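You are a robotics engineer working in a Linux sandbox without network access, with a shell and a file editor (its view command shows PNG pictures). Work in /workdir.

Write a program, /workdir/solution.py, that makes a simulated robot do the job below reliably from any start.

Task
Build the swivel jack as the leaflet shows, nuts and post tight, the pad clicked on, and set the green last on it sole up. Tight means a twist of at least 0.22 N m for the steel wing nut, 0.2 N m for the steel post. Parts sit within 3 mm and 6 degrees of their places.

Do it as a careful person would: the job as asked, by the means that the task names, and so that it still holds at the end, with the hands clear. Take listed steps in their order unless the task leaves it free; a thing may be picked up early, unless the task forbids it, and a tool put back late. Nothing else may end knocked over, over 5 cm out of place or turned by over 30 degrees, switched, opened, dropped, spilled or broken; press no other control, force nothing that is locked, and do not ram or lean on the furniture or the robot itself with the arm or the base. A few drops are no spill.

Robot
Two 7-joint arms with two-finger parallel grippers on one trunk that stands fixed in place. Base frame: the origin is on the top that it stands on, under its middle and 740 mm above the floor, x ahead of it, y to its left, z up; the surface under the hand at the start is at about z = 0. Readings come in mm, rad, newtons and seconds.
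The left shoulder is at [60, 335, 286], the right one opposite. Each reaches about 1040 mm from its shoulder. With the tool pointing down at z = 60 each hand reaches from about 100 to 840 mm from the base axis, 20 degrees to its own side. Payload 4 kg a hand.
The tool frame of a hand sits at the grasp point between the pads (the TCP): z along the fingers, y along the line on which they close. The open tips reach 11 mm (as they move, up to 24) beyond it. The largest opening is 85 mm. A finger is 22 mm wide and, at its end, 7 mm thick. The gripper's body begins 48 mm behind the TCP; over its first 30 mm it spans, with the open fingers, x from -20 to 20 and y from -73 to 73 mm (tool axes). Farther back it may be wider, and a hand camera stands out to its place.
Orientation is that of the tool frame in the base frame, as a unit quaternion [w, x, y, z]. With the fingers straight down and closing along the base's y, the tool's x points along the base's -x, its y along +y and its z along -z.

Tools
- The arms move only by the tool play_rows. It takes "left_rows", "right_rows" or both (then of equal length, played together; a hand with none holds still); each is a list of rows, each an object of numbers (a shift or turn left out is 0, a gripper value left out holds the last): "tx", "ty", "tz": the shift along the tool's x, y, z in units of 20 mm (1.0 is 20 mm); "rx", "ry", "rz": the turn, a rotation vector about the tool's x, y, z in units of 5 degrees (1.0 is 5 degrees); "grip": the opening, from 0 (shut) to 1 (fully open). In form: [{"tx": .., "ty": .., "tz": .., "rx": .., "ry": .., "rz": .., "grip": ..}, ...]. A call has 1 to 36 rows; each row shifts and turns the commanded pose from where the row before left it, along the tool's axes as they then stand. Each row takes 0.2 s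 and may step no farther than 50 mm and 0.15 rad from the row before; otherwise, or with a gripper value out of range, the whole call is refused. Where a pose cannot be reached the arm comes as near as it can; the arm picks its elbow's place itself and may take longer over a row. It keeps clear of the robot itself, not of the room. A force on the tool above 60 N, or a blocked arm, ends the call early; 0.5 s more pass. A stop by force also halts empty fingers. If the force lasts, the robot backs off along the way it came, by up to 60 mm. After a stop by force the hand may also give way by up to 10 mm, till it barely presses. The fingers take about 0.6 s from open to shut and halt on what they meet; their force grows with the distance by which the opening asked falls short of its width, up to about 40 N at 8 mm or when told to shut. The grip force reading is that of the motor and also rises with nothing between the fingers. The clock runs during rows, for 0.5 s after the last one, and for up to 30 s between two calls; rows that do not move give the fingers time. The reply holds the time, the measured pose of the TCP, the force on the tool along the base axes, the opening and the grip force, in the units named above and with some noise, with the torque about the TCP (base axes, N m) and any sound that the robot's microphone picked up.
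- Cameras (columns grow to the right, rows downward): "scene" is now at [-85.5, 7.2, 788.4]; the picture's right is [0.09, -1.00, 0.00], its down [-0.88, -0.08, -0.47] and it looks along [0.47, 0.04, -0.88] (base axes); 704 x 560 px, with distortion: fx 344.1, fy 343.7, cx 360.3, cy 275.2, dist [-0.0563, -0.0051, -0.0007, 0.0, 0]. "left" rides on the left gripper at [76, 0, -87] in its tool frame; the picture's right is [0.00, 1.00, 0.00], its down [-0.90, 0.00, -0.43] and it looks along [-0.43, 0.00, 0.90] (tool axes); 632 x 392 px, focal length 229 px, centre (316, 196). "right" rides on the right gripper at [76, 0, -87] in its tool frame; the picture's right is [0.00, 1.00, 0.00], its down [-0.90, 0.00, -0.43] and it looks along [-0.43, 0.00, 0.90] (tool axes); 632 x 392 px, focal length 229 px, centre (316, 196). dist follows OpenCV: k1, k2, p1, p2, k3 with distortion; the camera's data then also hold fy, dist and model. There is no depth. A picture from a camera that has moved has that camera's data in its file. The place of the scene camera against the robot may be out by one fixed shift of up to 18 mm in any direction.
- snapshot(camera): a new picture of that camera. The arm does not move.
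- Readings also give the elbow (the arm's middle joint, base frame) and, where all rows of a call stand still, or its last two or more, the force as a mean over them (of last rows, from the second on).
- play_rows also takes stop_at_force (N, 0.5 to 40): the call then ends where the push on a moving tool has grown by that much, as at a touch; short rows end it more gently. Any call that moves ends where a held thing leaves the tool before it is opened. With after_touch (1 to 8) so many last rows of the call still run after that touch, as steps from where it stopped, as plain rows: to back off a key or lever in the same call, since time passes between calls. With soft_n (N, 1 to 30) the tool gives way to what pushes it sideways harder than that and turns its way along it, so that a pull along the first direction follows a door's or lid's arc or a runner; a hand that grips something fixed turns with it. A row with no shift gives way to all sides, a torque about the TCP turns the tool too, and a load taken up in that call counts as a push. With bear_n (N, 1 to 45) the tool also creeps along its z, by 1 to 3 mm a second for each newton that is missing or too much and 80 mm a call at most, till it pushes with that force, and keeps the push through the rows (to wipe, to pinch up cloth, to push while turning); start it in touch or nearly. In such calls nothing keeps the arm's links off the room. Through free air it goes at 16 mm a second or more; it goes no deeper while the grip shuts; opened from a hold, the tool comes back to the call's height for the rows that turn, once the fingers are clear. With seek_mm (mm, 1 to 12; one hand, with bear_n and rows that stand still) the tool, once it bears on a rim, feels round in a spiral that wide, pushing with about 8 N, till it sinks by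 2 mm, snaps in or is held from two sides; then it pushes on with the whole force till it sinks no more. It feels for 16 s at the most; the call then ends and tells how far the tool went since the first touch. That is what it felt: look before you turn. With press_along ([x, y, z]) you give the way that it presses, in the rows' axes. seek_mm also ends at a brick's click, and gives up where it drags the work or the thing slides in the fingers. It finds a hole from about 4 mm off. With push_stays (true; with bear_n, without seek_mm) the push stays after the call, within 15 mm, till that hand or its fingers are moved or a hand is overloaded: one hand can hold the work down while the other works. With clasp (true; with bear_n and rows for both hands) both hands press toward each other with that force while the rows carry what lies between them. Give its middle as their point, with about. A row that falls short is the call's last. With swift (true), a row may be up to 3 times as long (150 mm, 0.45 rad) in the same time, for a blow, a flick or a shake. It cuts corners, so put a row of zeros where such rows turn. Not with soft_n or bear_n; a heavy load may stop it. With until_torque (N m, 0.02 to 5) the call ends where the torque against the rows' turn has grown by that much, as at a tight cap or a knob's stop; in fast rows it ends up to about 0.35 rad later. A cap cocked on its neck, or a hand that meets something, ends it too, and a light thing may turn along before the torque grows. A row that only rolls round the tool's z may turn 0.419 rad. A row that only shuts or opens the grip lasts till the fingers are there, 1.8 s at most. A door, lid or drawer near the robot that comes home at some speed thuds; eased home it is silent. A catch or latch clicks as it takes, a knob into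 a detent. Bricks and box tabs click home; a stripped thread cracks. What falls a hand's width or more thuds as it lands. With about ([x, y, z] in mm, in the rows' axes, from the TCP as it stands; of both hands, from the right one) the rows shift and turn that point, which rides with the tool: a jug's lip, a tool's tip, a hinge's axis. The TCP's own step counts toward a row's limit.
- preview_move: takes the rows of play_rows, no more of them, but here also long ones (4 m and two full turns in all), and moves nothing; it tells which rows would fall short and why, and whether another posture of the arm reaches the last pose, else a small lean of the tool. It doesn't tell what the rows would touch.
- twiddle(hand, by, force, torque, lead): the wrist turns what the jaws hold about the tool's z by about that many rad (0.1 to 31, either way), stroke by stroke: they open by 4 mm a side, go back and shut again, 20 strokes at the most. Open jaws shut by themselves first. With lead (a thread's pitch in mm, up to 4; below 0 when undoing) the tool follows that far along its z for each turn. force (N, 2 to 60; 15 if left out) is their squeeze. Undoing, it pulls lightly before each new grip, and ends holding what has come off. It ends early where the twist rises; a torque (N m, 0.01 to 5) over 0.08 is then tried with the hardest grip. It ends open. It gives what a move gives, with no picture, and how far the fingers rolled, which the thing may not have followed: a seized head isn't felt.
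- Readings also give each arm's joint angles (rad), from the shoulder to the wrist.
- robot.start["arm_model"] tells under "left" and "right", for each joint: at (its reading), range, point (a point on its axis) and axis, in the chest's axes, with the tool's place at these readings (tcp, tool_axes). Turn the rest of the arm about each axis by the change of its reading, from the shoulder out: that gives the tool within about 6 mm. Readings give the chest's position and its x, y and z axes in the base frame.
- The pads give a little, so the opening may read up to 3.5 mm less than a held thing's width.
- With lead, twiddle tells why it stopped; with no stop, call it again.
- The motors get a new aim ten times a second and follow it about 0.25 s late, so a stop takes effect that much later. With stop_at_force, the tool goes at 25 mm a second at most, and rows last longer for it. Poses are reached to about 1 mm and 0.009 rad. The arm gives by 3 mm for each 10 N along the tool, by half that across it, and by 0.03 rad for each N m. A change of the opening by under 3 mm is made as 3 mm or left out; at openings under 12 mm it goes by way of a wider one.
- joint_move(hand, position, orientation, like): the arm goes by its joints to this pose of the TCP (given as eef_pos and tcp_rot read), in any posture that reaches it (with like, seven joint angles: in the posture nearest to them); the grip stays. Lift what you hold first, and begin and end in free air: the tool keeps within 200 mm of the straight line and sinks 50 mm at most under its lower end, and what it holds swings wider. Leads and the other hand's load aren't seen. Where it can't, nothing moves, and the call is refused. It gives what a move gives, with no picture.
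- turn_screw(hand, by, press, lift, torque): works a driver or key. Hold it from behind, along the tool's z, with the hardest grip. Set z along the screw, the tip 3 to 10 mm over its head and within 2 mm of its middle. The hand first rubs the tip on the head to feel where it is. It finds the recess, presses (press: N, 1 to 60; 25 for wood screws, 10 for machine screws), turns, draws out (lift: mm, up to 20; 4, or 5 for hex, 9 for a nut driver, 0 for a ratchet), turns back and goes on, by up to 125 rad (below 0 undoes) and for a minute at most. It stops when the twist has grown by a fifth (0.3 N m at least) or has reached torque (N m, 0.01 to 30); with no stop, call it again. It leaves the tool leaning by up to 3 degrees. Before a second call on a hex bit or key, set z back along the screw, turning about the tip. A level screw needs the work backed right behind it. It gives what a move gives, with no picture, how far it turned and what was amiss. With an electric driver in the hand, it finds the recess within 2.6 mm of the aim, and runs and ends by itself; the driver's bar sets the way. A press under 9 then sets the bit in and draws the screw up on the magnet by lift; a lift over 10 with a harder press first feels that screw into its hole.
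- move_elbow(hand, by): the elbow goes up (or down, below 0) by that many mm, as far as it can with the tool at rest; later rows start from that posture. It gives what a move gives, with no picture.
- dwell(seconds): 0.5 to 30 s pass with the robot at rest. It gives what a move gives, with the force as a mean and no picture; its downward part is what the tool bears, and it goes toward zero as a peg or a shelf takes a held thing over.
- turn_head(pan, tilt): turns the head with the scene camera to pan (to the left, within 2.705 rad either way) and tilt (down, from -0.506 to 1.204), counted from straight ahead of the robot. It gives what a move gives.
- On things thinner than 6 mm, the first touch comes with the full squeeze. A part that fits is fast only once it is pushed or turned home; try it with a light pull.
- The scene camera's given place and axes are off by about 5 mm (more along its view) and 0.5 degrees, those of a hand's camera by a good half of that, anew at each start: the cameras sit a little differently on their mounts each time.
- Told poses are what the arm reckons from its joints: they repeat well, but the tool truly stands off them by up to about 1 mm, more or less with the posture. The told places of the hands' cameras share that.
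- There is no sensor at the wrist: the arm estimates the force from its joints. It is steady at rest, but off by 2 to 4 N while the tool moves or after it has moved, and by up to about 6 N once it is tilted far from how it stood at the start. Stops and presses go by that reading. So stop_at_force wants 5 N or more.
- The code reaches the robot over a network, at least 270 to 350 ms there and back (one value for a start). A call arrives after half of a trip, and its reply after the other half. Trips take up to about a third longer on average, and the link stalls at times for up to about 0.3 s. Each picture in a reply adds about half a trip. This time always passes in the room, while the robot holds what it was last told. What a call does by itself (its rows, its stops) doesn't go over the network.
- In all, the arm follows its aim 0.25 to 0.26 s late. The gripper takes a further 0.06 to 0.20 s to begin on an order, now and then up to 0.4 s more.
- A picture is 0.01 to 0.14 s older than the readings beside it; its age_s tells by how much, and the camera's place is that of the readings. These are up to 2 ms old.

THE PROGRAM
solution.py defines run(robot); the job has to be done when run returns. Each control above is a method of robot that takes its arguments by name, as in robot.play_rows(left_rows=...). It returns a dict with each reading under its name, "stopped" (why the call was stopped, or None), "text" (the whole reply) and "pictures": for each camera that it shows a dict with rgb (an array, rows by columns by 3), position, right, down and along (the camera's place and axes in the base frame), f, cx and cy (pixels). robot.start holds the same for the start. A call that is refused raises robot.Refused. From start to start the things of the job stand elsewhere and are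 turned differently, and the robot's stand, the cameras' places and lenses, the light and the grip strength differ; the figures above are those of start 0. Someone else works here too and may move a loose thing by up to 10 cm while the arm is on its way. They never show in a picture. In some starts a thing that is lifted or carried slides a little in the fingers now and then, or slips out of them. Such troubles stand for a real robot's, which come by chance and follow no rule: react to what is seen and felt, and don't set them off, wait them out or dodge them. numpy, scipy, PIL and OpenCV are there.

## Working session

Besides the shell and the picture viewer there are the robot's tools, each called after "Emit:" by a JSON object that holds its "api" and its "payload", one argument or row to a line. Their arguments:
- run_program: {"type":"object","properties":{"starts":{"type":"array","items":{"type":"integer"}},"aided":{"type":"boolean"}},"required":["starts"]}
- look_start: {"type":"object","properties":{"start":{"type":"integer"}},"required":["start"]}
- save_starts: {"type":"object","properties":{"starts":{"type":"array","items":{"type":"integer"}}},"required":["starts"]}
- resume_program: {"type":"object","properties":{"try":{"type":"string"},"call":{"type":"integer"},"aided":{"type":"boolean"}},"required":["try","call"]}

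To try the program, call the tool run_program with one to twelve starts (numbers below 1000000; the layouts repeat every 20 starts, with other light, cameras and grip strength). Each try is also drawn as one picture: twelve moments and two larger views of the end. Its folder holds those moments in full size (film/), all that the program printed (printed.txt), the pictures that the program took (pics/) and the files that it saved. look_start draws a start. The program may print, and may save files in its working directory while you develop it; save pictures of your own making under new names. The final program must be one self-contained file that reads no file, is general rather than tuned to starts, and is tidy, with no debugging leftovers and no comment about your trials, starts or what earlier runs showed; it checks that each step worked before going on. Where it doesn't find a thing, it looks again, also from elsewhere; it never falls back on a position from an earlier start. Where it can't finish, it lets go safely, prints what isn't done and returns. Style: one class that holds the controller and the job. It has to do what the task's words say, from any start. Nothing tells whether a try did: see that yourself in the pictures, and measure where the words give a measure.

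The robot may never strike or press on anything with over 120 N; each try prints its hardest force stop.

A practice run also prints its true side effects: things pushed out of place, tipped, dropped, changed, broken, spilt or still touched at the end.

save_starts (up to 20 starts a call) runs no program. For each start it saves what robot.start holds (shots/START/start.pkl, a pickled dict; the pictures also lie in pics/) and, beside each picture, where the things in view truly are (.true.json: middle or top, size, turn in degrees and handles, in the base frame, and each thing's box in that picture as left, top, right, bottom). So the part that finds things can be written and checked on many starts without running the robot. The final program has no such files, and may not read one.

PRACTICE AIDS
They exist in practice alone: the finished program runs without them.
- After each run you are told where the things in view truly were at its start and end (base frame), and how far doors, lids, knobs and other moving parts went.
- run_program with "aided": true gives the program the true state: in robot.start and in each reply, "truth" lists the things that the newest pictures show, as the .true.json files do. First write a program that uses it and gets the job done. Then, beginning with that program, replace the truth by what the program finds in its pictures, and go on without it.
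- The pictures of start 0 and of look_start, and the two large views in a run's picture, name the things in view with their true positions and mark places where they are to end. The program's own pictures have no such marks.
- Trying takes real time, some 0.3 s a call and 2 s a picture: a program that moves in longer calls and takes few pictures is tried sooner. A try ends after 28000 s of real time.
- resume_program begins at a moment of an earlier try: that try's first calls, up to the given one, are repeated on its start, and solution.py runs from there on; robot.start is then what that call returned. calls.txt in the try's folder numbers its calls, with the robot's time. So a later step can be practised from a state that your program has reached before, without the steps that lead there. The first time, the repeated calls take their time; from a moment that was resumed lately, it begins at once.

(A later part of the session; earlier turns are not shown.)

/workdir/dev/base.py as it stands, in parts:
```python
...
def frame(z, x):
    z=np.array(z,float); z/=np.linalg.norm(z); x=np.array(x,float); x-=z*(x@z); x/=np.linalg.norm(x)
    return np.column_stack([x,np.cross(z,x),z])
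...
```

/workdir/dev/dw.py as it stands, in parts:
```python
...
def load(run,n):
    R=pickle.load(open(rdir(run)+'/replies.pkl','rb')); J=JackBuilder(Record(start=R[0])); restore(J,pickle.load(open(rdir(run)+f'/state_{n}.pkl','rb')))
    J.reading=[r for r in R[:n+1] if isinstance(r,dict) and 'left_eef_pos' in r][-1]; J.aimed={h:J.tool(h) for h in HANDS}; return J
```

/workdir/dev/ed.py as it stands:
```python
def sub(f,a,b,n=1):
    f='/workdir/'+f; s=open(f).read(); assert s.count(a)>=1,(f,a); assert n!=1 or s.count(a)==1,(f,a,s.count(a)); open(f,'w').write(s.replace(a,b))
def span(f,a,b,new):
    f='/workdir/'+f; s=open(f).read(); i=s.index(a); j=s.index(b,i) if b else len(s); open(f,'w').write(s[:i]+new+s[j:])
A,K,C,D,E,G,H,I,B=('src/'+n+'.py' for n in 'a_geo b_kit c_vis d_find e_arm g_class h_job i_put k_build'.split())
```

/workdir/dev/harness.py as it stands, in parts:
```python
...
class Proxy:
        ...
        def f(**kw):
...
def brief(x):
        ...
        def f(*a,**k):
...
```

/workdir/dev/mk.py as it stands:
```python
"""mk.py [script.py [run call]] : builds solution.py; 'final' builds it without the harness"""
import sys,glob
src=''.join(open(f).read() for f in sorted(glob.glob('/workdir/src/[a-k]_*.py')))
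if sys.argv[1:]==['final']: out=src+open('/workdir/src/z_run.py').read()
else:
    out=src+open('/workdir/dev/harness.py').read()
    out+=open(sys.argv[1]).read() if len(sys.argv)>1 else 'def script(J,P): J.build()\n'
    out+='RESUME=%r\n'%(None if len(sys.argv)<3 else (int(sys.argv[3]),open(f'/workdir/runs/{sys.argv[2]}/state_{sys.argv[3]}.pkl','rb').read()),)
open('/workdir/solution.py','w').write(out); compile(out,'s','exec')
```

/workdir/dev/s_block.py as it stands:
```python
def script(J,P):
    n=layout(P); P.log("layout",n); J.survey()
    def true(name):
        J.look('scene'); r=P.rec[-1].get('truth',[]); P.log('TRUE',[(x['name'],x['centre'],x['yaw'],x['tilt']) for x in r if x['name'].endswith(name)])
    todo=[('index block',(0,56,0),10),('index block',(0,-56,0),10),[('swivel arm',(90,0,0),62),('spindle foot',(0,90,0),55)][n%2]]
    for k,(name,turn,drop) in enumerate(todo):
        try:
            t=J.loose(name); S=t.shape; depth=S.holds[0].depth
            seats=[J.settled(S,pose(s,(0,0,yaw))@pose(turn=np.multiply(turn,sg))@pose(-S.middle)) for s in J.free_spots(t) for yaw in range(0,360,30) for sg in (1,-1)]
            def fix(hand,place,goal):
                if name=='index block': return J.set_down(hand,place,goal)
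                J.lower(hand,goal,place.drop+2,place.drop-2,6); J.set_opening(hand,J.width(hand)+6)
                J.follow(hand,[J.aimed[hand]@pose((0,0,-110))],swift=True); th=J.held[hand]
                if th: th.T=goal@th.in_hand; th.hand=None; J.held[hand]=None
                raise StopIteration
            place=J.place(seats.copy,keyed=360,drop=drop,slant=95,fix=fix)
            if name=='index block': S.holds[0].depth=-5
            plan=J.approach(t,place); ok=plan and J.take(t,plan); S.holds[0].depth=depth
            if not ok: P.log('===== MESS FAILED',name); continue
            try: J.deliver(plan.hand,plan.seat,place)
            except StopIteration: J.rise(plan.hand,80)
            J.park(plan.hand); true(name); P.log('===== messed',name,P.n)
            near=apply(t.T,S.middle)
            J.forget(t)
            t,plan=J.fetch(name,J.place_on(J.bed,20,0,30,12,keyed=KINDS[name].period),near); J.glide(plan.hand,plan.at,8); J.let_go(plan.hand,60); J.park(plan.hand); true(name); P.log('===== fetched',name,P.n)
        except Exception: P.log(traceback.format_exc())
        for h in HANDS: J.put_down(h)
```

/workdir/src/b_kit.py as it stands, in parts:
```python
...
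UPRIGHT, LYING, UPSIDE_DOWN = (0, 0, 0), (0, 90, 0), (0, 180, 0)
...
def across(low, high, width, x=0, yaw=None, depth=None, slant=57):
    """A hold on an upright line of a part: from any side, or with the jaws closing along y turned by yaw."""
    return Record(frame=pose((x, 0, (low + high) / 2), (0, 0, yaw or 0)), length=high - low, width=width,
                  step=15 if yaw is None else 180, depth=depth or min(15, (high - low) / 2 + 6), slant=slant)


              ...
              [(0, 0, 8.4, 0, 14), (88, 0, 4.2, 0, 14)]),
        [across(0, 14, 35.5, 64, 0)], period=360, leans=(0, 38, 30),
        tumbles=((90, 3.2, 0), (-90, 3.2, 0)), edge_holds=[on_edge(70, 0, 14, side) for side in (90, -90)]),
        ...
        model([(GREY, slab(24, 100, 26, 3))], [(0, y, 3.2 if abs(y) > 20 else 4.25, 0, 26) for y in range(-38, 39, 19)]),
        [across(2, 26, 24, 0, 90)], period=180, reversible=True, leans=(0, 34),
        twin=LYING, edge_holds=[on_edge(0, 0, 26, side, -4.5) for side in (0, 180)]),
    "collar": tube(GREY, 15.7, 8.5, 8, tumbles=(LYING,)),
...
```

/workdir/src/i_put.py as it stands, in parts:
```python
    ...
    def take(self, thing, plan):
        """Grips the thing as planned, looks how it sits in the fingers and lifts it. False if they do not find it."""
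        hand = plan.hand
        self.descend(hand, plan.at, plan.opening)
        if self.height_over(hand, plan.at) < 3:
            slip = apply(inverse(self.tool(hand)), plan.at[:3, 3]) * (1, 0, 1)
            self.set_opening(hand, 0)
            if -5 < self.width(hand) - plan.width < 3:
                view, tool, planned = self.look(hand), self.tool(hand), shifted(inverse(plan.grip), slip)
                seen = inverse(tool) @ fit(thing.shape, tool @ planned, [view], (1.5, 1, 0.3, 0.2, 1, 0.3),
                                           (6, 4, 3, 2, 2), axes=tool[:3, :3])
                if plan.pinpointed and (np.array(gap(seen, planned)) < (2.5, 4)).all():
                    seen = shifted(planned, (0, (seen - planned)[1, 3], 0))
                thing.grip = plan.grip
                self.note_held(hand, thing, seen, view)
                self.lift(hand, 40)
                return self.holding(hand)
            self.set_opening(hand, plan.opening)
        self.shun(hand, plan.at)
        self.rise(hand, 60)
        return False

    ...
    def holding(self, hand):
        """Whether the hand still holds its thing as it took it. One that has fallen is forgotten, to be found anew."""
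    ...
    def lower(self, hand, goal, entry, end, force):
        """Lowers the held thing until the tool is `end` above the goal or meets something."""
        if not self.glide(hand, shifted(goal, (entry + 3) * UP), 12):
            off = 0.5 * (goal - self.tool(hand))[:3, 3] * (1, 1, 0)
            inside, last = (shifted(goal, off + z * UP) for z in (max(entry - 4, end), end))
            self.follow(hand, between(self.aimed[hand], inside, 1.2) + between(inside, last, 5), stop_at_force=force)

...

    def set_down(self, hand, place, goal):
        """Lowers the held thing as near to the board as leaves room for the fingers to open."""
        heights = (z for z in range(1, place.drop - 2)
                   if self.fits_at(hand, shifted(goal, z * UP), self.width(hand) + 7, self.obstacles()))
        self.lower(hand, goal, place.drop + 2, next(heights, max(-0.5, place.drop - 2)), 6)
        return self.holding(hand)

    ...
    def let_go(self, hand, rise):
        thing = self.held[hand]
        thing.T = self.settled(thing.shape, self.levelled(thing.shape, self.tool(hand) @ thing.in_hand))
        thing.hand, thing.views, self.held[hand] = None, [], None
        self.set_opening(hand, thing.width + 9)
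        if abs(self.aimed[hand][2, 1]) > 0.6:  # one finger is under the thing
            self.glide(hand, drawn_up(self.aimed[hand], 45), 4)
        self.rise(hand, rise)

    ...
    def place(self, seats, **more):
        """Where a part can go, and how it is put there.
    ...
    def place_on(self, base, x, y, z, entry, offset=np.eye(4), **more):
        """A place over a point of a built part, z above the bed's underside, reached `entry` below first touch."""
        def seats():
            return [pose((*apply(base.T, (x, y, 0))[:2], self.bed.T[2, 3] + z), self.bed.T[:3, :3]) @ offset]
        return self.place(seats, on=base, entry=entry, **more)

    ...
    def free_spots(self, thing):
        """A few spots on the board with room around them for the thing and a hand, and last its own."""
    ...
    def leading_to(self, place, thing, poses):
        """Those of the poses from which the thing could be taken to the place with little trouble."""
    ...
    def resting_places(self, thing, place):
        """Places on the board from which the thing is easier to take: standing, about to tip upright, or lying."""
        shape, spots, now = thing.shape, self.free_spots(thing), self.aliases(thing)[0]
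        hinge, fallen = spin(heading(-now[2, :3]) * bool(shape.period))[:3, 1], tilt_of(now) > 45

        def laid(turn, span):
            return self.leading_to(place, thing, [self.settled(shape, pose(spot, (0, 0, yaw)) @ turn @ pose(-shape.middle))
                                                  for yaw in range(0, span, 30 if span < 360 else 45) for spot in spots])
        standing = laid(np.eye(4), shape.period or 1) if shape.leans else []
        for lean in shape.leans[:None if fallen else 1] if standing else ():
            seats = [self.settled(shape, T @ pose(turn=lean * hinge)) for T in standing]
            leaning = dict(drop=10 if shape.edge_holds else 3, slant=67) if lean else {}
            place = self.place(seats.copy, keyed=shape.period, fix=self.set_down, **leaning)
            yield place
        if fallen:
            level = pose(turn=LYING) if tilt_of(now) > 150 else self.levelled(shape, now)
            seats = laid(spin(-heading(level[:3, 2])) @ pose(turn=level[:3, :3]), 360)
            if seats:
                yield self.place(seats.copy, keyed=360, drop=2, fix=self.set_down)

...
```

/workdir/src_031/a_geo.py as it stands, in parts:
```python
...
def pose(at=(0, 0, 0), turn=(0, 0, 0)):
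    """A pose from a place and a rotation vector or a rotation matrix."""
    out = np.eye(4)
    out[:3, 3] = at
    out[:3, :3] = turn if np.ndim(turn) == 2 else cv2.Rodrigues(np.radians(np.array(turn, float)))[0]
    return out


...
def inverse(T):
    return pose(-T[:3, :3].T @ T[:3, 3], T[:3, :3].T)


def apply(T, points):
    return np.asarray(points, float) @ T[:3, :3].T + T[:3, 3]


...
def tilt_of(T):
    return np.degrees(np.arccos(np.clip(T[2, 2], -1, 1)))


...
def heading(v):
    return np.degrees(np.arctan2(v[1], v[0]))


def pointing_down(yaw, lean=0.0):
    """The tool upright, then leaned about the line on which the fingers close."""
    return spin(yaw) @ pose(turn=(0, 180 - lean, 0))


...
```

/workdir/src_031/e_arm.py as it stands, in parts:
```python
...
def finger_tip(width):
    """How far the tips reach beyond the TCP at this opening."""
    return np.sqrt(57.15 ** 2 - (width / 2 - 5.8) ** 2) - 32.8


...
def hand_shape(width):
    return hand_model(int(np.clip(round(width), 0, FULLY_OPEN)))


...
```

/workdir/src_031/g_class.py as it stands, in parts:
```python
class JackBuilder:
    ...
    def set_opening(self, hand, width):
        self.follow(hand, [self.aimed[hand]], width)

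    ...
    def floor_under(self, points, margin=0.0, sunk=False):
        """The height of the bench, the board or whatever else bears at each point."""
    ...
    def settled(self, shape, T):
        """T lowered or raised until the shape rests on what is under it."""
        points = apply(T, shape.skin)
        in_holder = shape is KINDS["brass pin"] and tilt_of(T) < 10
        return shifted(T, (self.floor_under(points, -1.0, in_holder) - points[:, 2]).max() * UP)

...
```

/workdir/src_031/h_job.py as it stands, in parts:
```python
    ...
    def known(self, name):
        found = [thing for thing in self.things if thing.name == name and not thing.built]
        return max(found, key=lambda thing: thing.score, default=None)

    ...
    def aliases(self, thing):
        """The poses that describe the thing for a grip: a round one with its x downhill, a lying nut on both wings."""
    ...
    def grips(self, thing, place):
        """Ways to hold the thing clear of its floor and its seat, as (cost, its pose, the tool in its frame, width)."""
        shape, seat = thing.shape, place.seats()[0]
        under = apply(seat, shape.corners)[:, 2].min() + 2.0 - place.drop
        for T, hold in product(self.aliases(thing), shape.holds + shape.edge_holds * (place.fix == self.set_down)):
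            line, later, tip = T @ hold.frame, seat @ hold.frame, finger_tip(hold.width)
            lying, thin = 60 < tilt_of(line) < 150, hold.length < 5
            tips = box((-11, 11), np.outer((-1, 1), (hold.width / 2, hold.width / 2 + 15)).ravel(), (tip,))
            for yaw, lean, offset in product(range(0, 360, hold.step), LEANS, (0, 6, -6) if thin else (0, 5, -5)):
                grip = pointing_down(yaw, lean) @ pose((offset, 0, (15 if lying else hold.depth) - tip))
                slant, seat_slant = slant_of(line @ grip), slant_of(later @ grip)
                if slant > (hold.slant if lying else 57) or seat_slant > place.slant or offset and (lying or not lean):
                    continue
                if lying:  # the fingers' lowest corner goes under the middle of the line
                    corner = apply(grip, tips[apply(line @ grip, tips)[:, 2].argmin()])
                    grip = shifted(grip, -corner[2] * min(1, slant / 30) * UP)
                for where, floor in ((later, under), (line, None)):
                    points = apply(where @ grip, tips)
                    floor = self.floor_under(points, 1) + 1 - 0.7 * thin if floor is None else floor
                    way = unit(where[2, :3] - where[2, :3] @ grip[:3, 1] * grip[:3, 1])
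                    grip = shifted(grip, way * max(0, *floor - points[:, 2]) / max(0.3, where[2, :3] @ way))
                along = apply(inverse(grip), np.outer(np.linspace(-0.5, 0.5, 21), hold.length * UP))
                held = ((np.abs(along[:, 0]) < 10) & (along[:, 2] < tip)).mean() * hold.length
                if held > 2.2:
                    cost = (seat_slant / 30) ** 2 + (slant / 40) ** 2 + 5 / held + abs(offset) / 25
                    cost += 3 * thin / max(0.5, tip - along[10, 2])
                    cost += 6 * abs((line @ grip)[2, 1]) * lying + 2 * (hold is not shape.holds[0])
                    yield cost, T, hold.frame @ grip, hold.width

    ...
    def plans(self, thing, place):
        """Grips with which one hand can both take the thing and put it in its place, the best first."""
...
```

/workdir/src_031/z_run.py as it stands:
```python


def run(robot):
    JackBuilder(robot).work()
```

```bash
cd /workdir && dev/lq.sh 033_start46 58 66 200; dev/lq.sh 033_start41 75 135 200 | grep -v "spot\|confirm"; grep -n "def slab" -A8 src/a_geo.py; grep -n "def clearance" -A25 src/a_geo.py
cat > /tmp/t.py <<'EOF'
exec(open('/workdir/dev/dw.py').read())
for w in (26,33,35):
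  for lean in (27,30,34,38,42):
    T=pointing_down(0)@pose(turn=(90-lean,0,0)); S=hand_shape(w)
    tip=min(apply(T,(0,s*w/2,finger_tip(w)))[2] for s in (1,-1))
    print(w,lean,[round(apply(T,p.corners)[:,2].min()-tip,1) for p in S.solids])
EOF
python3 /tmp/t.py
```

```text
#58 t132 l8 sf=6 p[285.9,-163.2,52.9] F[-0.4,0.5,-1.3] Mz0.22 w23.9 
 lower h=8.6 of 12 off(tool) [0.6 7.3]
 set_down left . [285.3 -163. 44.3 124. -0.2 -0.6] -> True 
#59 t133 l1 p[285.9,-163.2,53.1] F[0.1,0.2,0.1] Mz0.22 w33.1 
#60 t136 l12 p[286.4,-126.3,77.3] F[0.0,1.0,0.3] Mz0.09 w33.1 
#61 t138 l2 p[286.1,-125.8,112.2] F[0.5,0.1,0.1] Mz0.1 w33.1 
#62 t141 move_elbow hand=left by=93.73135193634303 p[286.3,-125.7,112.2] F[0.5,1.0,0.5] Mz0.3 w33.1 
#64 t148 l26 p[335.8,639.5,290.3] F[-0.2,0.9,1.9] Mz0.24 w33.1 
#65 t151 move_elbow hand=left by=88.740476581629 p[336.3,639.4,290.5] F[0.5,0.4,-0.2] Mz0.13 w33.1 
TRUE [('index block',[286.0,-205.0,25.0],-91.0,0)]
===== messed index block 66
 approach <index block [187.5 529. 27.5 -93.5 47.6 79.6] s0.37> . -> <plan left c6.9 at[182.1 542.6 55. ] lean90 slant4 open44> 
#77 t155 l16 sf=9 p[181.4,542.0,54.1] F[-0.8,-2.8,1.5] Mz0.09 w44.5 
#78 t157 l1 p[181.3,542.3,54.9] F[-0.5,-1.8,1.9] Mz0.01 w26.0 
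 held index block w26.0 in_hand [1.1 0.2 27.4] seems [-0.4 -0. 1.5] turn -2.1
#80 t160 l8 sf=14 p[181.9,542.7,95.2] F[-1.0,-1.9,-1.2] Mz-0.17 w26.0 
 take -> True 
#82 t164 l14 p[189.6,527.7,80.2] F[-2.4,-3.2,-1.7] Mz-0.43 w26.0 
#83 t166 l2 p[190.3,527.9,60.3] F[-1.9,-3.2,-1.2] Mz-0.31 w26.0 
#84 t168 l7 sf=6 p[190.5,527.9,50.6] F[-0.1,-2.5,1.0] Mz-0.15 w26.0 r7 FORCE
 lower h=5.8 of 12 off(tool) [0.4 -4.8]
 set_down left . [190.5 527.8 44.8 -116.7 -45.1 20.4] -> True 
#85 t169 l1 p[190.7,527.9,50.6] F[-0.8,-2.8,0.5] Mz-0.2 w35.3 
#86 t172 l12 p[217.3,501.4,75.8] F[-1.9,-4.6,-0.2] Mz-0.56 w35.3 
#87 t174 l2 p[217.1,501.2,111.3] F[-2.4,-3.6,0.6] Mz-0.59 w35.3 
#89 t177 l11 p[179.0,547.8,112.0] F[-0.2,-1.7,1.2] Mz-0.07 w85.1 
#92 t181 l4 p[157.2,568.1,105.0] F[-0.6,-0.8,1.8] Mz0.09 w85.1 
 tell_sides left <index block [165.2 559.1 23. -111.6 29.7 93.5] s0.17> . -> None 
#95 t186 l3 p[153.4,570.0,114.3] F[-1.1,-1.2,0.6] Mz-0.02 w85.1 
 approach <index block [166.8 558.7 24.2 -117.4 32. 87.9] s0.35> . -> <plan left c6.7 at[153. 572. 48.9] lean90 slant13 open44> 
#98 t191 l16 sf=9 p[153.0,571.7,49.2] F[0.3,-1.7,-0.6] Mz0.14 w44.5 
#99 t193 l1 p[152.9,571.9,49.4] F[-0.4,-1.8,-0.9] Mz0.13 w26.0 
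 held index block w26.0 in_hand [-0.2 -0.1 28.6] seems [1.4 0.6 -3.6] turn 2.3
#101 t196 l9 sf=14 p[152.7,572.4,89.0] F[-1.6,-1.1,-0.3] Mz0.0 w26.0 
 take -> True 
#103 t201 l14 p[171.0,562.8,76.1] F[-1.7,-1.9,-1.6] Mz-0.27 w26.0 
#104 t202 l2 p[170.6,562.9,54.8] F[-1.3,-1.3,0.5] Mz-0.23 w26.0 
#105 t204 l7 sf=6 p[170.9,562.5,46.7] F[-0.8,-2.0,-1.4] Mz-0.21 w26.0 
 lower h=6.7 of 12 off(tool) [-0.2 -5.6]
 set_down left . [171. 562.5 40. -105.8 -74.4 41.1] -> True 
#106 t205 l1 p[170.9,562.4,46.9] F[-0.1,-2.2,-0.3] Mz-0.23 w35.6 
#107 t208 l12 p[205.8,549.2,71.9] F[-0.8,-2.5,0.8] Mz-0.48 w35.6 
#108 t210 l2 p[205.2,548.9,107.3] F[-1.5,-1.1,-0.1] Mz-0.45 w35.6 
#110 t214 l11 p[148.1,571.9,104.6] F[0.1,-1.5,2.0] Mz-0.08 w85.1 
#113 t216 l2 p[127.9,582.8,92.4] F[-0.5,0.8,-0.1] Mz0.03 w85.1 
 tell_sides left <index block [138. 575.9 10.1 -88.7 14.8 137. ] s0.21> . -> None 
#116 t221 l4 p[138.5,575.9,105.9] F[-2.4,-1.8,0.1] Mz-0.26 w85.1 
#119 t224 l3 p[134.1,585.4,109.3] F[-1.6,-1.5,1.6] Mz-0.09 w85.1 
 approach <index block [141. 578.3 16.3 -108.5 12.6 118.9] s0.38> . -> <plan left c7.1 at[132.7 584.4 45.8] lean90 slant9 open44> 
#122 t229 l14 sf=9 p[133.1,584.3,45.7] F[-1.4,-0.8,2.2] Mz0.05 w44.0 
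#123 t230 l1 p[133.0,584.2,45.8] F[-1.2,-1.3,3.0] Mz0.03 w25.5 
 held index block w25.5 in_hand [1.7 0.2 28.5] seems [1.9 0.4 1.9] turn -4.2
#125 t233 l8 sf=14 p[133.8,584.2,85.5] F[-0.9,-1.6,-0.1] Mz-0.25 w25.5 
 take -> True 
#127 t238 l21 p[131.7,595.8,79.7] F[-1.7,-0.2,0.1] Mz0.22 w25.5 
#128 t240 l2 p[131.7,595.7,59.1] F[-3.2,-1.0,1.5] Mz0.46 w25.5 
#129 t242 l8 sf=6 p[131.6,595.9,45.0] F[-2.5,-0.6,1.4] Mz0.44 w25.5 
 lower h=0.7 of 12 off(tool) [-0.4 -0.4]
 set_down left . [131.2 595.8 44.3 -32. -151.8 83.7] -> True 
#130 t243 l1 p[131.6,595.9,45.3] F[-1.9,-0.9,2.1] Mz0.29 w34.7 
#131 t247 l12 p[150.6,628.8,71.3] F[-2.2,-1.5,1.4] Mz0.04 w34.7 
#132 t248 l2 p[150.5,629.3,106.2] F[-0.6,-0.5,3.2] Mz-0.14 w34.7 
#134 t251 l11 p[122.5,573.7,105.1] F[-2.2,0.4,1.0] Mz-0.1 w85.1 
112:def slab(length, width, height, radius):
113-    """A block on z = 0 with all its edges rounded."""
114-    quarter = np.radians([0, 30, 60, 90])
115-    bulge = radius * np.array([(np.cos(a) * np.cos(b), np.sin(a) * np.cos(b), np.sin(b)) for a in quarter for b in quarter])
116-    core = np.array([length, width, height]) / 2 - radius
117-    return np.vstack([(core + bulge) * signs for signs in product((-1, 1), repeat=3)]) + height / 2 * UP
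118-
119-
120-def solid(colour, points):
165:def clearance(shape, T, others, enough=10.0):
166-    """The least gap between a shape and the bench or the other (shape, pose) pairs, up to `enough`."""
167-    points, back = apply(T, shape.skin), inverse(T)
168-    low, high = points.min(0), points.max(0)
169-    least = min(enough, low[2])
170-    for other, place in others:
171-        corners = apply(place, other.corners)
172-        start, end = corners.min(0) - enough, corners.max(0) + enough
173-        if (start < high).all() and (end > low).all():
174-            close = apply(inverse(place), points[((points > start) & (points < end)).all(1)])
175-            corners = apply(back, corners[((corners > low - enough) & (corners < high + enough)).all(1)])
176-            for pieces, inside in ((other.solids, close), (shape.solids, corners)):
177-                if len(inside):
178-                    least = min(least, *(distance_to(piece, inside).min() for piece in pieces))
179-    return least
180-
181-
26 27 [np.float64(23.2), np.float64(-6.2), np.float64(43.1), np.float64(-13.0), np.float64(6.3), np.float64(49.4), np.float64(38.2), np.float64(28.4), np.float64(35.1)]
26 30 [np.float64(22.5), np.float64(-6.1), np.float64(44.1), np.float64(-10.3), np.float64(10.3), np.float64(58.8), np.float64(42.8), np.float64(33.0), np.float64(42.8)]
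26 34 [np.float64(21.6), np.float64(-5.8), np.float64(45.3), np.float64(-6.6), np.float64(15.6), np.float64(71.1), np.float64(48.6), np.float64(39.0), np.float64(52.9)]
26 38 [np.float64(20.5), np.float64(-5.5), np.float64(46.2), np.float64(-3.0), np.float64(20.8), np.float64(83.1), np.float64(54.3), np.float64(44.8), np.float64(62.7)]
26 42 [np.float64(19.3), np.float64(-5.2), np.float64(47.0), np.float64(0.8), np.float64(25.9), np.float64(94.6), np.float64(59.7), np.float64(50.3), np.float64(72.2)]
33 27 [np.float64(29.4), np.float64(-6.2), np.float64(49.3), np.float64(-13.0), np.float64(9.2), np.float64(52.3), np.float64(41.1), np.float64(31.2), np.float64(37.9)]
33 30 [np.float64(28.6), np.float64(-6.1), np.float64(50.2), np.float64(-10.3), np.float64(13.1), np.float64(61.6), np.float64(45.5), np.float64(35.7), np.float64(45.5)]
33 34 [np.float64(27.4), np.float64(-5.8), np.float64(51.1), np.float64(-6.6), np.float64(18.2), np.float64(73.7), np.float64(51.2), np.float64(41.5), np.float64(55.4)]
33 38 [np.float64(26.0), np.float64(-5.5), np.float64(51.8), np.float64(-3.0), np.float64(23.2), np.float64(85.5), np.float64(56.7), np.float64(47.2), np.float64(65.1)]
33 42 [np.float64(24.5), np.float64(-5.2), np.float64(52.2), np.float64(0.8), np.float64(28.1), np.float64(96.9), np.float64(61.9), np.float64(52.6), np.float64(74.4)]
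35 27 [np.float64(31.2), np.float64(-6.2), np.float64(51.1), np.float64(-13.0), np.float64(10.0), np.float64(53.1), np.float64(41.9), np.float64(32.0), np.float64(38.7)]
35 30 [np.float64(30.3), np.float64(-6.1), np.float64(51.9), np.float64(-10.3), np.float64(13.9), np.float64(62.4), np.float64(46.3), np.float64(36.5), np.float64(46.3)]
35 34 [np.float64(29.0), np.float64(-5.8), np.float64(52.8), np.float64(-6.6), np.float64(18.9), np.float64(74.4), np.float64(52.0), np.float64(42.3), np.float64(56.2)]
35 38 [np.float64(27.6), np.float64(-5.5), np.float64(53.3), np.float64(-3.0), np.float64(23.9), np.float64(86.2), np.float64(57.4), np.float64(47.8), np.float64(65.8)]
35 42 [np.float64(26.0), np.float64(-5.2), np.float64(53.7), np.float64(0.8), np.float64(28.7), np.float64(97.5), np.float64(62.5), np.float64(53.2), np.float64(75.0)]
```

```bash
cd /workdir && cat > /tmp/e.py <<'EOF'
exec(open('/workdir/dev/ed.py').read())
span(I,'    def set_down(self','        return self.holding(hand)\n\n    def holds_fast','''    def set_down(self, hand, place, goal):
        self.lower(hand, goal, place.drop + 2, max(-1, place.drop - 2), 6)
''')
sub(K,'leans=(0, 34),','leans=(0, 36),')
sub(K,'side, -4.5)','side, -5)')
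sub(K,'leans=(0, 38, 30),','leans=(0, 38, 44),')
sub(I,'drop=10 if shape.edge_holds else 3','drop=1 if shape.edge_holds else 3')
sub(I,'''        self.set_opening(hand, thing.width + 9)
        if abs(self.aimed[hand][2, 1]) > 0.6:  # one finger is under the thing
            self.glide''','''        finger_under = abs(self.aimed[hand][2, 1]) > 0.6
        self.set_opening(hand, thing.width + (5 if finger_under else 9))
        if finger_under:
            self.glide''')
sub(H,'''        under = apply(seat, shape.corners)[:, 2].min() + 2.0 - place.drop
        for T, hold in product(self.aliases(thing), shape.holds + shape.edge_holds * (place.fix == self.set_down)):
''','''        bottom = apply(seat, shape.corners)[:, 2].min() - place.drop
        holds = [(hold, bottom + 2) for hold in shape.holds]
        holds += [(hold, bottom - 4) for hold in shape.edge_holds if place.fix == self.set_down]
        for T, (hold, under) in product(self.aliases(thing), holds):
''')
sub('dev/s_block.py',"(0,56,0),10),('index block',(0,-56,0),10)","(0,52,0),1),('index block',(0,-52,0),1)")
sub('dev/s_block.py',"if name=='index block': S.holds[0].depth=-5\n","hs,eh=S.holds,S.edge_holds\n            if name=='index block': S.holds,S.edge_holds=[across(2,26,200)],[across(2,26,24,0,90,depth=-4)]; place.fix=J.set_down\n")
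sub('dev/s_block.py',"S.holds[0].depth=depth\n","S.holds,S.edge_holds=hs,eh\n")
sub('dev/s_block.py',"[across(2,26,200)]","[across(2,2.1,24,0,90)]")
EOF
python3 /tmp/e.py; python3 dev/mk.py dev/s_block.py; timeout 500 python3 dev/fake.py /workdir/states/state_1.pkl 1 | tail -5; cat dev/fake.py | head -60
```

```text
end 85 cpu 2.962187311
layout 1
missing ['brass pin']
adding index block
adding index block
import sys,os,pickle,glob
os.makedirs('/tmp/fk',exist_ok=True); os.chdir('/tmp/fk')
exec(compile(open('/workdir/solution.py').read(),'/workdir/solution.py','exec'))
class Fake:
    class Refused(Exception): pass
    def __init__(s,n):
        s.start=pickle.load(open(f'/workdir/shots/{n}/start.pkl','rb')); s.r={k:v for k,v in s.start.items() if k!='pictures'}; s.r['text']=''; s.r['stopped']=None
        s.T={h:pose(s.r[h+'_eef_pos'],Rotation.from_quat(np.roll(s.r[h+'_tcp_rot'],-1)).as_matrix()) for h in HANDS}
    def out(s):
        for h in HANDS: s.r[h+'_eef_pos']=s.T[h][:3,3].round(1).tolist(); s.r[h+'_tcp_rot']=np.roll(Rotation.from_matrix(s.T[h][:3,:3]).as_quat(),1).tolist()
        return dict(s.r)
    def play_rows(s,**k):
        for h in HANDS:
            for r in k.get(h+'_rows',()):
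                d=np.array([r.get(a,0) for a in ('tx','ty','tz','rx','ry','rz')]); assert np.linalg.norm(d[:3])<=2.5 and (np.linalg.norm(d[3:])<=1.718 or abs(d[5])<4.8 and np.abs(d[3:5]).max()<1e-3),d
                s.T[h]=s.T[h]@pose(d[:3]*20,d[3:]*5); s.r['time_s']+=.2
                if 'grip' in r: s.r[h+'_gripper_width']=r['grip']*85 or (JJ.held[h].width if JJ.held[h] else s.w)
        s.r['time_s']+=.85; o=s.out(); o['heard']='snap' if k.get('bear_n')==28 else None; o['stopped']='the torque grew' if k.get('until_torque')==.4 else None
        return o
    def preview_move(s,**k): return dict(text='every row is in reach')
    def snapshot(s,camera): return dict(pictures=s.start['pictures'],text='')
    def joint_move(s,hand,position,orientation,like): s.T[hand]=pose(position,Rotation.from_quat(np.roll(orientation,-1)).as_matrix()); return s.out()
    def __getattr__(s,n): return lambda **k: s.out()
fit=lambda shape,T,*a,**k:T
edge_support=lambda *a,**k:.5; colour_match=lambda *a,**k:(.5,np.zeros(2))
def survey(J):
    global JJ; JJ=J; restore(J,pickle.load(open(STATE.replace('N',str(N)),'rb'))); print('missing',J.missing())
_loose=JackBuilder.loose
def loose(J,name,near=None):
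    if not any(t.name==name and not t.built for t in J.things):
        c=[t for t in TRUTH(N) if NAMES.get(t["name"])==name]; sh=KINDS[name]; print("adding",name)
        p=c[0]["centre"] if c else (330,-200,0); J.things.append(Record(name=name,shape=sh,T=J.settled(sh,pose(p,LYING if c and c[0]["tilt"]>80 else (0,0,0))@pose(-sh.middle)),score=.3,hand=None,built=False,views=[]))
    return _loose(J,name,near)
JackBuilder.loose=loose
import json
exec([l for l in open("/workdir/dev/dw.py") if l.startswith("NAMES")][0])
TRUTH=lambda n:[x for f in glob.glob(f"/workdir/shots/{n}/pics/*.true.json") for x in json.load(open(f))["things"]]
JackBuilder.survey=survey; JackBuilder.review=lambda *a:None
_take=JackBuilder.take
def take(J,t,p): J.robot.r.w=p.width; r=_take(J,t,p); J.robot.r.w=WAIST; return r
JackBuilder.take=take
_go=JackBuilder.go
def go(J,hand,goal,then=(),opening=None):
    r=_go(J,hand,goal,then,opening)
    if not r and os.environ.get('DBG'):
        a=J.aimed[hand]; print('NO ROUTE',hand,rv(a),rv(goal),'ends',J.room(hand,a,30),J.room(hand,goal,30),strain_at(hand,goal))
        for h in (0,max(a[2,3],goal[2,3])+70,max(a[2,3],goal[2,3])+180):
            print('  ',round(h),[(round(float(strain_at(hand,T)),1),round(J.room(hand,T,21))) for T in course(hand,a,goal,h,0)])
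    return r
JackBuilder.go=go
STATE=sys.argv[1]
_c=JackBuilder.click_on
JackBuilder.click_on=lambda J,p,h,T:_c(J,p,h,T) or J.seated(p,h,T)
JackBuilder.likeness=lambda *a:.5; JackBuilder.holds_fast=lambda *a:True; JackBuilder.twist=lambda *a:.4; JackBuilder.raise_elbow=lambda *a:False; JackBuilder.untwist=lambda *a:False; JackBuilder.refit=lambda J,v,t:setattr(t,'T',J.bed.T@t.on_bed) if t is not J.bed else None
for n in map(int,sys.argv[2:]): N=n; print('layout',n); run(Fake(n)); os.system(f'cp log.txt log{n}.txt; grep -E "FAILED|Error|^end|untwist|shun|put_down|nudge|take.*False" log.txt')
```

```bash
cd /workdir && grep -E "=====|set_down" /tmp/fk/log.txt; cat > /tmp/t.py <<'EOF'
exec(open('/workdir/dev/dw.py').read())
for run in ('033_start41','033_start45','033_start46','033_start48','032_start57'):
    n=min(int(f.split('_')[-1][:-4]) for f in glob.glob(f'runs/{run}/state_*'))
    for name,rest in (('index block',LYING),('swivel arm',(90,3.2,0)),('spindle foot',(0,116,0))):
        J=load(run,n); t=J.known(name); S=t.shape
        t.T=J.settled(S,pose(apply(t.T,S.middle),(0,0,heading(t.T[:3,0])))@pose(turn=rest)@pose(-S.middle))
        place=J.place_on(J.bed,20,0,30,12,keyed=S.period); t0=time.time()
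        out=[]
        for target in J.resting_places(t,place):
            p=next(J.plans(t,target),None)
            out.append(None if p is None else (brief(p),round(tilt_of(p.seat)),apply(p.seat,S.middle).round(),apply(inverse(p.grip),S.edge_holds[0].frame[:3,3]).round(1)))
            if p: break
        print(run,name,out,len(J.free_spots(t)),round(time.time()-t0))
EOF
python3 /tmp/t.py
```

```text
===== survey  done at call 0 t 0.0
    set_down left . [184.4 560.8  45.7 124.3  26.6   3.1] -> True 
===== messed index block 20
===== fetched index block 34
    set_down left . [168.6 540.8  45.7  97.5  88.   35.5] -> True 
===== messed index block 52
===== fetched index block 66
033_start41 index block [None, ('<plan left c8.8 at[196.5 536.1  52.4] lean90 slant12 open44>', 36, array([197., 530.,  37.]), array([ 0. ,  0. , 28.9]))] 3 2
033_start41 swivel arm [None, ('<plan left c6.8 at[370.7 212.9  51.1] lean90 slant2 open32>', 38, array([436., 236.,  63.]), array([ 0. ,  0. , 21.3]))] 1 1
033_start41 spindle foot [None, ('<plan left c7.6 at[287.5 398.1  62.3] lean90 slant26 open28>', 36, array([288., 467.,  50.]), array([-70. ,   0. ,  27.3]))] 3 2
033_start45 index block [None, ('<plan left c8.3 at[207.6 484.8  52.4] lean90 slant12 open44>', 36, array([194., 484.,  36.]), array([ 0. ,  0. , 28.9]))] 3 2
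033_start45 swivel arm [None, ('<plan left c6.9 at[455.1 232.   51.1] lean90 slant2 open32>', 38, array([434., 242.,  63.]), array([ 0. ,  0. , 21.3]))] 1 1
033_start45 spindle foot [None, ('<plan left c7.8 at[288.  348.9  62.3] lean90 slant26 open28>', 36, array([245., 373.,  50.]), array([-70. ,   0. ,  27.3]))] 2 1
033_start46 index block [None, ('<plan left c7.4 at[452.4 280.6  52.9] lean90 slant0 open44>', 36, array([407., 390.,  28.]), array([ 0. ,  0. , 28.9]))] 4 2
033_start46 swivel arm [None, ('<plan left c6.2 at[473.2 128.6  51.1] lean90 slant10 open32>', 38, array([408., 110.,  75.]), array([ 0. ,  0. , 21.3]))] 1 1
033_start46 spindle foot [None, ('<plan left c7.5 at[339.3 299.1  62.2] lean90 slant26 open28>', 36, array([317., 369.,  50.]), array([-70. ,   0. ,  27.3]))] 2 1
033_start48 index block [None, ('<plan left c11.5 at[183.5 440.   52.7] lean90 slant24 open44>', 36, array([180., 432.,  29.]), array([-5.,  0., 29.]))] 2 1
033_start48 swivel arm [None, ('<plan left c6.7 at[380.  161.3  51.1] lean90 slant2 open32>', 38, array([441., 202.,  63.]), array([ 0. ,  0. , 21.3]))] 1 1
033_start48 spindle foot [None, ('<plan left c8.2 at[293.6 298.3  61.8] lean90 slant28 open28>', 36, array([238., 300.,  51.]), array([-68.5,   0. ,  41.9]))] 2 1
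032_start57 index block [None, ('<plan left c8.2 at[206.1 491.5  52.3] lean90 slant12 open44>', 36, array([203., 479.,  28.]), array([ 0. ,  0. , 28.9]))] 4 2
032_start57 swivel arm [None, ('<plan left c6.2 at[492.4 167.7  50.7] lean90 slant10 open32>', 38, array([427., 142.,  63.]), array([ 0. ,  0. , 21.3]))] 1 1
032_start57 spindle foot [None, ('<plan left c7.4 at[338.5 349.2  62.2] lean90 slant26 open28>', 36, array([407., 419.,  50.]), array([-70. ,   0. ,  27.3]))] 3 1
```

```bash
cd /workdir && cat > /tmp/e.py <<'EOF'
exec(open('/workdir/dev/ed.py').read())
span(I,'''        def laid(turn, span):''','''        standing = laid(''','''        def laid(turn, span):
            poses = [self.settled(shape, pose(spot, (0, 0, yaw)) @ turn @ pose(-shape.middle))
                     for yaw in range(0, span, 30 if span < 360 else 45) for spot in spots]
            even = [T for T in poses if np.ptp([self.floor_under(apply(T, shape.skin), rim) for rim in (-5, 10)]) < 1]
            return self.leading_to(place, thing, even or poses)
''')
EOF
python3 /tmp/e.py; python3 /tmp/t.py | cut -c1-150; python3 dev/mk.py dev/s_block.py
```

```text
033_start41 index block [None, None, ('<plan left c4.6 at[196.5 536.1  52.4] lean90 slant12 open44>', 90, array([326., -87.,  24.]), array([ 0. ,  0. 
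033_start41 swivel arm [None, None, None] 1 1
033_start41 spindle foot [None, ('<plan left c7.6 at[287.5 398.1  62.3] lean90 slant26 open28>', 36, array([288., 467.,  50.]), array([-70. ,   0. ,  
033_start45 index block [None, None, ('<plan left c4.8 at[207.6 484.8  52.4] lean90 slant12 open44>', 90, array([ 236., -137.,   24.]), array([ 0. ,  
033_start45 swivel arm [None, None, None, ('<plan left c4.1 at[455.1 232.   51.1] lean90 slant2 open32>', 90, array([413., 219.,  30.]), array([ 0. , 
033_start45 spindle foot [None, ('<plan left c7.8 at[288.  348.9  62.3] lean90 slant26 open28>', 36, array([245., 373.,  50.]), array([-70. ,   0. ,  
033_start46 index block [None, ('<plan left c7.4 at[452.4 280.6  52.9] lean90 slant0 open44>', 36, array([407., 390.,  28.]), array([ 0. ,  0. , 28.9]
033_start46 swivel arm [None, None, None] 1 2
033_start46 spindle foot [None, ('<plan left c7.5 at[339.3 299.1  62.2] lean90 slant26 open28>', 36, array([317., 369.,  50.]), array([-70. ,   0. ,  
033_start48 index block [None, None, ('<plan left c5.5 at[188.  440.9  50.6] lean90 slant24 open44>', 90, array([296., 413.,  24.]), array([-0. ,  0. 
033_start48 swivel arm [None, None, ('<plan right c7.4 at[380.  161.3  51.1] lean90 slant2 open32>', 44, array([455., 180.,  61.]), array([ 0. ,  0. ,
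033_start48 spindle foot [None, ('<plan left c8.3 at[287.9 298.6  62.3] lean90 slant26 open28>', 36, array([304., 367.,  51.]), array([-70. ,   0. ,  
032_start57 index block [None, None, ('<plan left c4.5 at[206.1 491.5  52.3] lean90 slant12 open44>', 90, array([ 285., -168.,   24.]), array([ 0. ,  
032_start57 swivel arm [None, None, ('<plan left c7.0 at[492.7 158.9  50.4] lean90 slant14 open32>', 44, array([423., 189.,  61.]), array([-0. ,  0. ,
032_start57 spindle foot [None, ('<plan left c7.4 at[338.5 349.2  62.2] lean90 slant26 open28>', 36, array([407., 419.,  50.]), array([-70. ,   0. ,  
```

Emit:
{"api": "run_program", "payload": {
  "starts": [45,41,46,57],
  "aided": true
}}

```text
start 45: the program ran to its end; ended at 424 s after 255 calls; force stops 0; side effects: none; picture: runs/034_start45/film.png
truly, at the start (base frame, mm): spindle foot middle [253.0, 358.0, 40.0], turned -90.0 degrees; steel washer middle [223.0, 535.0, 22.0], turned -90.0 degrees; steel washer middle [273.0, 535.0, 22.0], turned -90.0 degrees; index block middle [202.0, 483.0, 25.0], turned -77.0 degrees; brass bearing ring middle [223.0, -224.0, 16.0], turned -76.0 degrees; swivel arm middle [412.0, 219.0, 63.0], turned -71.0 degrees; black collar middle [128.0, -82.0, 4.0], turned -153.0 degrees; brass last pin middle [438.0, -27.0, 33.0], turned -90.0 degrees; red index pin middle [395.0, 27.0, 21.0], turned 122.0 degrees; long toe sleeve middle [407.0, 80.0, 41.0], turned -92.0 degrees; yellow spacer middle [292.0, -224.0, 17.0], turned -34.0 degrees; yellow spacer middle [251.0, -4.0, 17.0], turned 40.0 degrees; toe saddle middle [441.0, -272.0, 16.0], turned -171.0 degrees; green last middle [406.0, 499.0, 66.0], turned 100.0 degrees; steel wing nut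 middle [132.0, 22.0, 9.0], turned 178.0 degrees; steel wing nut middle [206.0, -60.0, 21.0], turned 149.0 degrees
truly, at the end (base frame, mm): spindle foot middle [253.0, 358.0, 40.0], turned -90.0 degrees; steel washer middle [223.0, 535.0, 22.0], turned -90.0 degrees; steel washer middle [273.0, 535.0, 22.0], turned -90.0 degrees; index block middle [234.0, -136.0, 25.0], turned -1.0 degrees; brass bearing ring middle [223.0, -224.0, 16.0], turned -76.0 degrees; swivel arm middle [412.0, 219.0, 63.0], turned -71.0 degrees; black collar middle [128.0, -82.0, 4.0], turned -153.0 degrees; red index pin middle [394.0, 28.0, 21.0], turned 122.0 degrees; long toe sleeve middle [407.0, 80.0, 41.0], turned -92.0 degrees; yellow spacer middle [292.0, -224.0, 17.0], turned -34.0 degrees; yellow spacer middle [251.0, -4.0, 17.0], turned 40.0 degrees; toe saddle middle [441.0, -272.0, 16.0], turned -170.0 degrees; green last middle [406.0, 499.0, 66.0], turned 100.0 degrees; steel wing nut middle [132.0, 22.0, 9.0], turned 178.0 degrees; steel wing nut middle [203.0, -59.0, 20.0], turned 149.0 degrees; steel post middle [117.0, 73.0, 14.0], turned 159.0 degrees

start 41: the program ran to its end; ended at 533 s after 293 calls; force stops 0; side effects: none; picture: runs/034_start41/film.png
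truly, at the start (base frame, mm): spindle foot middle [253.0, 408.0, 40.0], turned -90.0 degrees; steel washer middle [223.0, 585.0, 22.0], turned -90.0 degrees; steel washer middle [273.0, 585.0, 22.0], turned -90.0 degrees; index block middle [191.0, 535.0, 25.0], turned 109.0 degrees; brass bearing ring middle [189.0, -191.0, 16.0], turned 155.0 degrees; swivel arm middle [415.0, 213.0, 63.0], turned 93.0 degrees; black collar middle [171.0, -39.0, 16.0], turned -178.0 degrees; brass last pin middle [438.0, 23.0, 33.0], turned -90.0 degrees; red index pin middle [384.0, -153.0, 21.0], turned 61.0 degrees; long toe sleeve middle [404.0, -23.0, 41.0], turned 28.0 degrees; yellow spacer middle [253.0, -52.0, 17.0], turned -32.0 degrees; yellow spacer middle [20.0, 110.0, 5.0], turned -37.0 degrees; toe saddle middle [416.0, -83.0, 23.0], turned 39.0 degrees; green last middle [469.0, 516.0, 66.0], turned -14.0 degrees; steel wing nut middle [288.0, -167.0, 21.0], turned 27.0 degrees; steel wing nut middle [309.0, -3.0, 21.0], turned -1.0 degrees
truly, at the end (base frame, mm): spindle foot middle [293.0, 452.0, 40.0], turned -90.0 degrees; steel washer middle [225.0, 590.0, 22.0], turned -87.0 degrees; steel washer middle [273.0, 585.0, 22.0], turned -90.0 degrees; index block middle [397.0, 391.0, 25.0], turned -119.0 degrees; brass bearing ring middle [189.0, -191.0, 16.0], turned 155.0 degrees; swivel arm middle [415.0, 213.0, 63.0], turned 93.0 degrees; black collar middle [171.0, -39.0, 16.0], turned -178.0 degrees; red index pin middle [383.0, -155.0, 21.0], turned 61.0 degrees; long toe sleeve middle [404.0, -23.0, 41.0], turned 28.0 degrees; yellow spacer middle [253.0, -52.0, 17.0], turned -32.0 degrees; yellow spacer middle [20.0, 110.0, 5.0], turned -37.0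 degrees; toe saddle middle [416.0, -83.0, 23.0], turned 39.0 degrees; green last middle [469.0, 516.0, 66.0], turned -14.0 degrees; steel wing nut middle [286.0, -169.0, 20.0], turned 27.0 degrees; steel wing nut middle [306.0, -3.0, 20.0], turned -1.0 degrees; steel post middle [256.0, 17.0, 26.0], turned -29.0 degrees

start 46: the program ran to its end; ended at 528 s after 279 calls; force stops 0; side effects: none; picture: runs/034_start46/film.png
truly, at the start (base frame, mm): spindle foot middle [303.0, 308.0, 40.0], turned -90.0 degrees; steel washer middle [273.0, 485.0, 22.0], turned -90.0 degrees; steel washer middle [323.0, 485.0, 22.0], turned -90.0 degrees; index block middle [452.0, 281.0, 25.0], turned -102.0 degrees; brass bearing ring middle [119.0, -194.0, 4.0], turned 24.0 degrees; swivel arm middle [428.0, 133.0, 63.0], turned -99.0 degrees; black collar middle [334.0, -95.0, 16.0], turned 118.0 degrees; brass last pin middle [488.0, -77.0, 33.0], turned -90.0 degrees; red index pin middle [461.0, -268.0, 21.0], turned 82.0 degrees; long toe sleeve middle [419.0, -166.0, 41.0], turned -69.0 degrees; yellow spacer middle [273.0, -94.0, 17.0], turned 101.0 degrees; yellow spacer middle [107.0, 37.0, 5.0], turned 67.0 degrees; toe saddle middle [436.0, -87.0, 23.0], turned -27.0 degrees; green last middle [518.0, 468.0, 66.0], turned 81.0 degrees; steel wing nut middle [200.0, 21.0, 9.0], turned -45.0 degrees; steel wing nut middle [339.0, -274.0, 21.0], turned -58.0 degrees
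truly, at the end (base frame, mm): spindle foot middle [303.0, 308.0, 40.0], turned -90.0 degrees; steel washer middle [273.0, 485.0, 22.0], turned -90.0 degrees; steel washer middle [323.0, 485.0, 22.0], turned -90.0 degrees; index block middle [411.0, 379.0, 25.0], turned -90.0 degrees; brass bearing ring middle [119.0, -194.0, 4.0], turned 24.0 degrees; swivel arm middle [435.0, 163.0, 70.0], turned -160.0 degrees; black collar middle [334.0, -95.0, 16.0], turned 118.0 degrees; brass last pin middle [488.0, -77.0, 33.0], turned -90.0 degrees; red index pin middle [461.0, -267.0, 21.0], turned 82.0 degrees; long toe sleeve middle [419.0, -166.0, 41.0], turned -69.0 degrees; yellow spacer middle [273.0, -94.0, 17.0], turned 101.0 degrees; yellow spacer middle [107.0, 37.0, 5.0], turned 67.0 degrees; toe saddle middle [436.0, -87.0, 23.0], turned -27.0 degrees; green last middle [518.0, 468.0, 66.0], turned 81.0 degrees; steel wing nut middle [200.0, 21.0, 9.0], turned -45.0 degrees; steel wing nut middle [337.0, -272.0, 20.0], turned -58.0 degrees

start 57: the program ran to its end; ended at 382 s after 216 calls; force stops 0; side effects: none; picture: runs/034_start57/film.png
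truly, at the start (base frame, mm): spindle foot middle [303.0, 358.0, 40.0], turned -90.0 degrees; steel washer middle [273.0, 535.0, 22.0], turned -90.0 degrees; steel washer middle [323.0, 535.0, 22.0], turned -90.0 degrees; index block middle [203.0, 487.0, 22.0], turned -43.0 degrees; brass bearing ring middle [91.0, -185.0, 4.0], turned 41.0 degrees; swivel arm middle [448.0, 165.0, 63.0], turned -90.0 degrees; black collar middle [338.0, -87.0, 16.0], turned 33.0 degrees; brass last pin middle [488.0, -27.0, 33.0], turned -90.0 degrees; red index pin middle [442.0, 0.0, 21.0], turned -105.0 degrees; long toe sleeve middle [400.0, 83.0, 41.0], turned -77.0 degrees; yellow spacer middle [187.0, -15.0, 5.0], turned -63.0 degrees; yellow spacer middle [125.0, -38.0, 5.0], turned 117.0 degrees; toe saddle middle [409.0, -163.0, 23.0], turned -134.0 degrees; green last middle [559.0, 498.0, 63.0], turned -46.0 degrees; steel wing nut middle [199.0, 84.0, 9.0], turned 69.0 degrees; steel wing nut middle [272.0, -75.0, 21.0], turned 156.0 degrees
truly, at the end (base frame, mm): spindle foot middle [340.0, 352.0, 40.0], turned -78.0 degrees; steel washer middle [273.0, 535.0, 22.0], turned -90.0 degrees; steel washer middle [321.0, 538.0, 22.0], turned -86.0 degrees; index block middle [436.0, 431.0, 25.0], turned 90.0 degrees; brass bearing ring middle [91.0, -185.0, 4.0], turned 41.0 degrees; swivel arm middle [448.0, 165.0, 63.0], turned -90.0 degrees; black collar middle [338.0, -87.0, 16.0], turned 33.0 degrees; brass last pin middle [488.0, -27.0, 33.0], turned -90.0 degrees; red index pin middle [442.0, 1.0, 21.0], turned -105.0 degrees; long toe sleeve middle [400.0, 83.0, 41.0], turned -77.0 degrees; yellow spacer middle [187.0, -15.0, 5.0], turned -63.0 degrees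; yellow spacer middle [125.0, -38.0, 5.0], turned 117.0 degrees; toe saddle middle [409.0, -163.0, 23.0], turned -134.0 degrees; green last middle [559.0, 498.0, 63.0], turned -46.0 degrees; steel wing nut middle [199.0, 84.0, 9.0], turned 69.0 degrees; steel wing nut middle [270.0, -73.0, 20.0], turned 156.0 degrees
```

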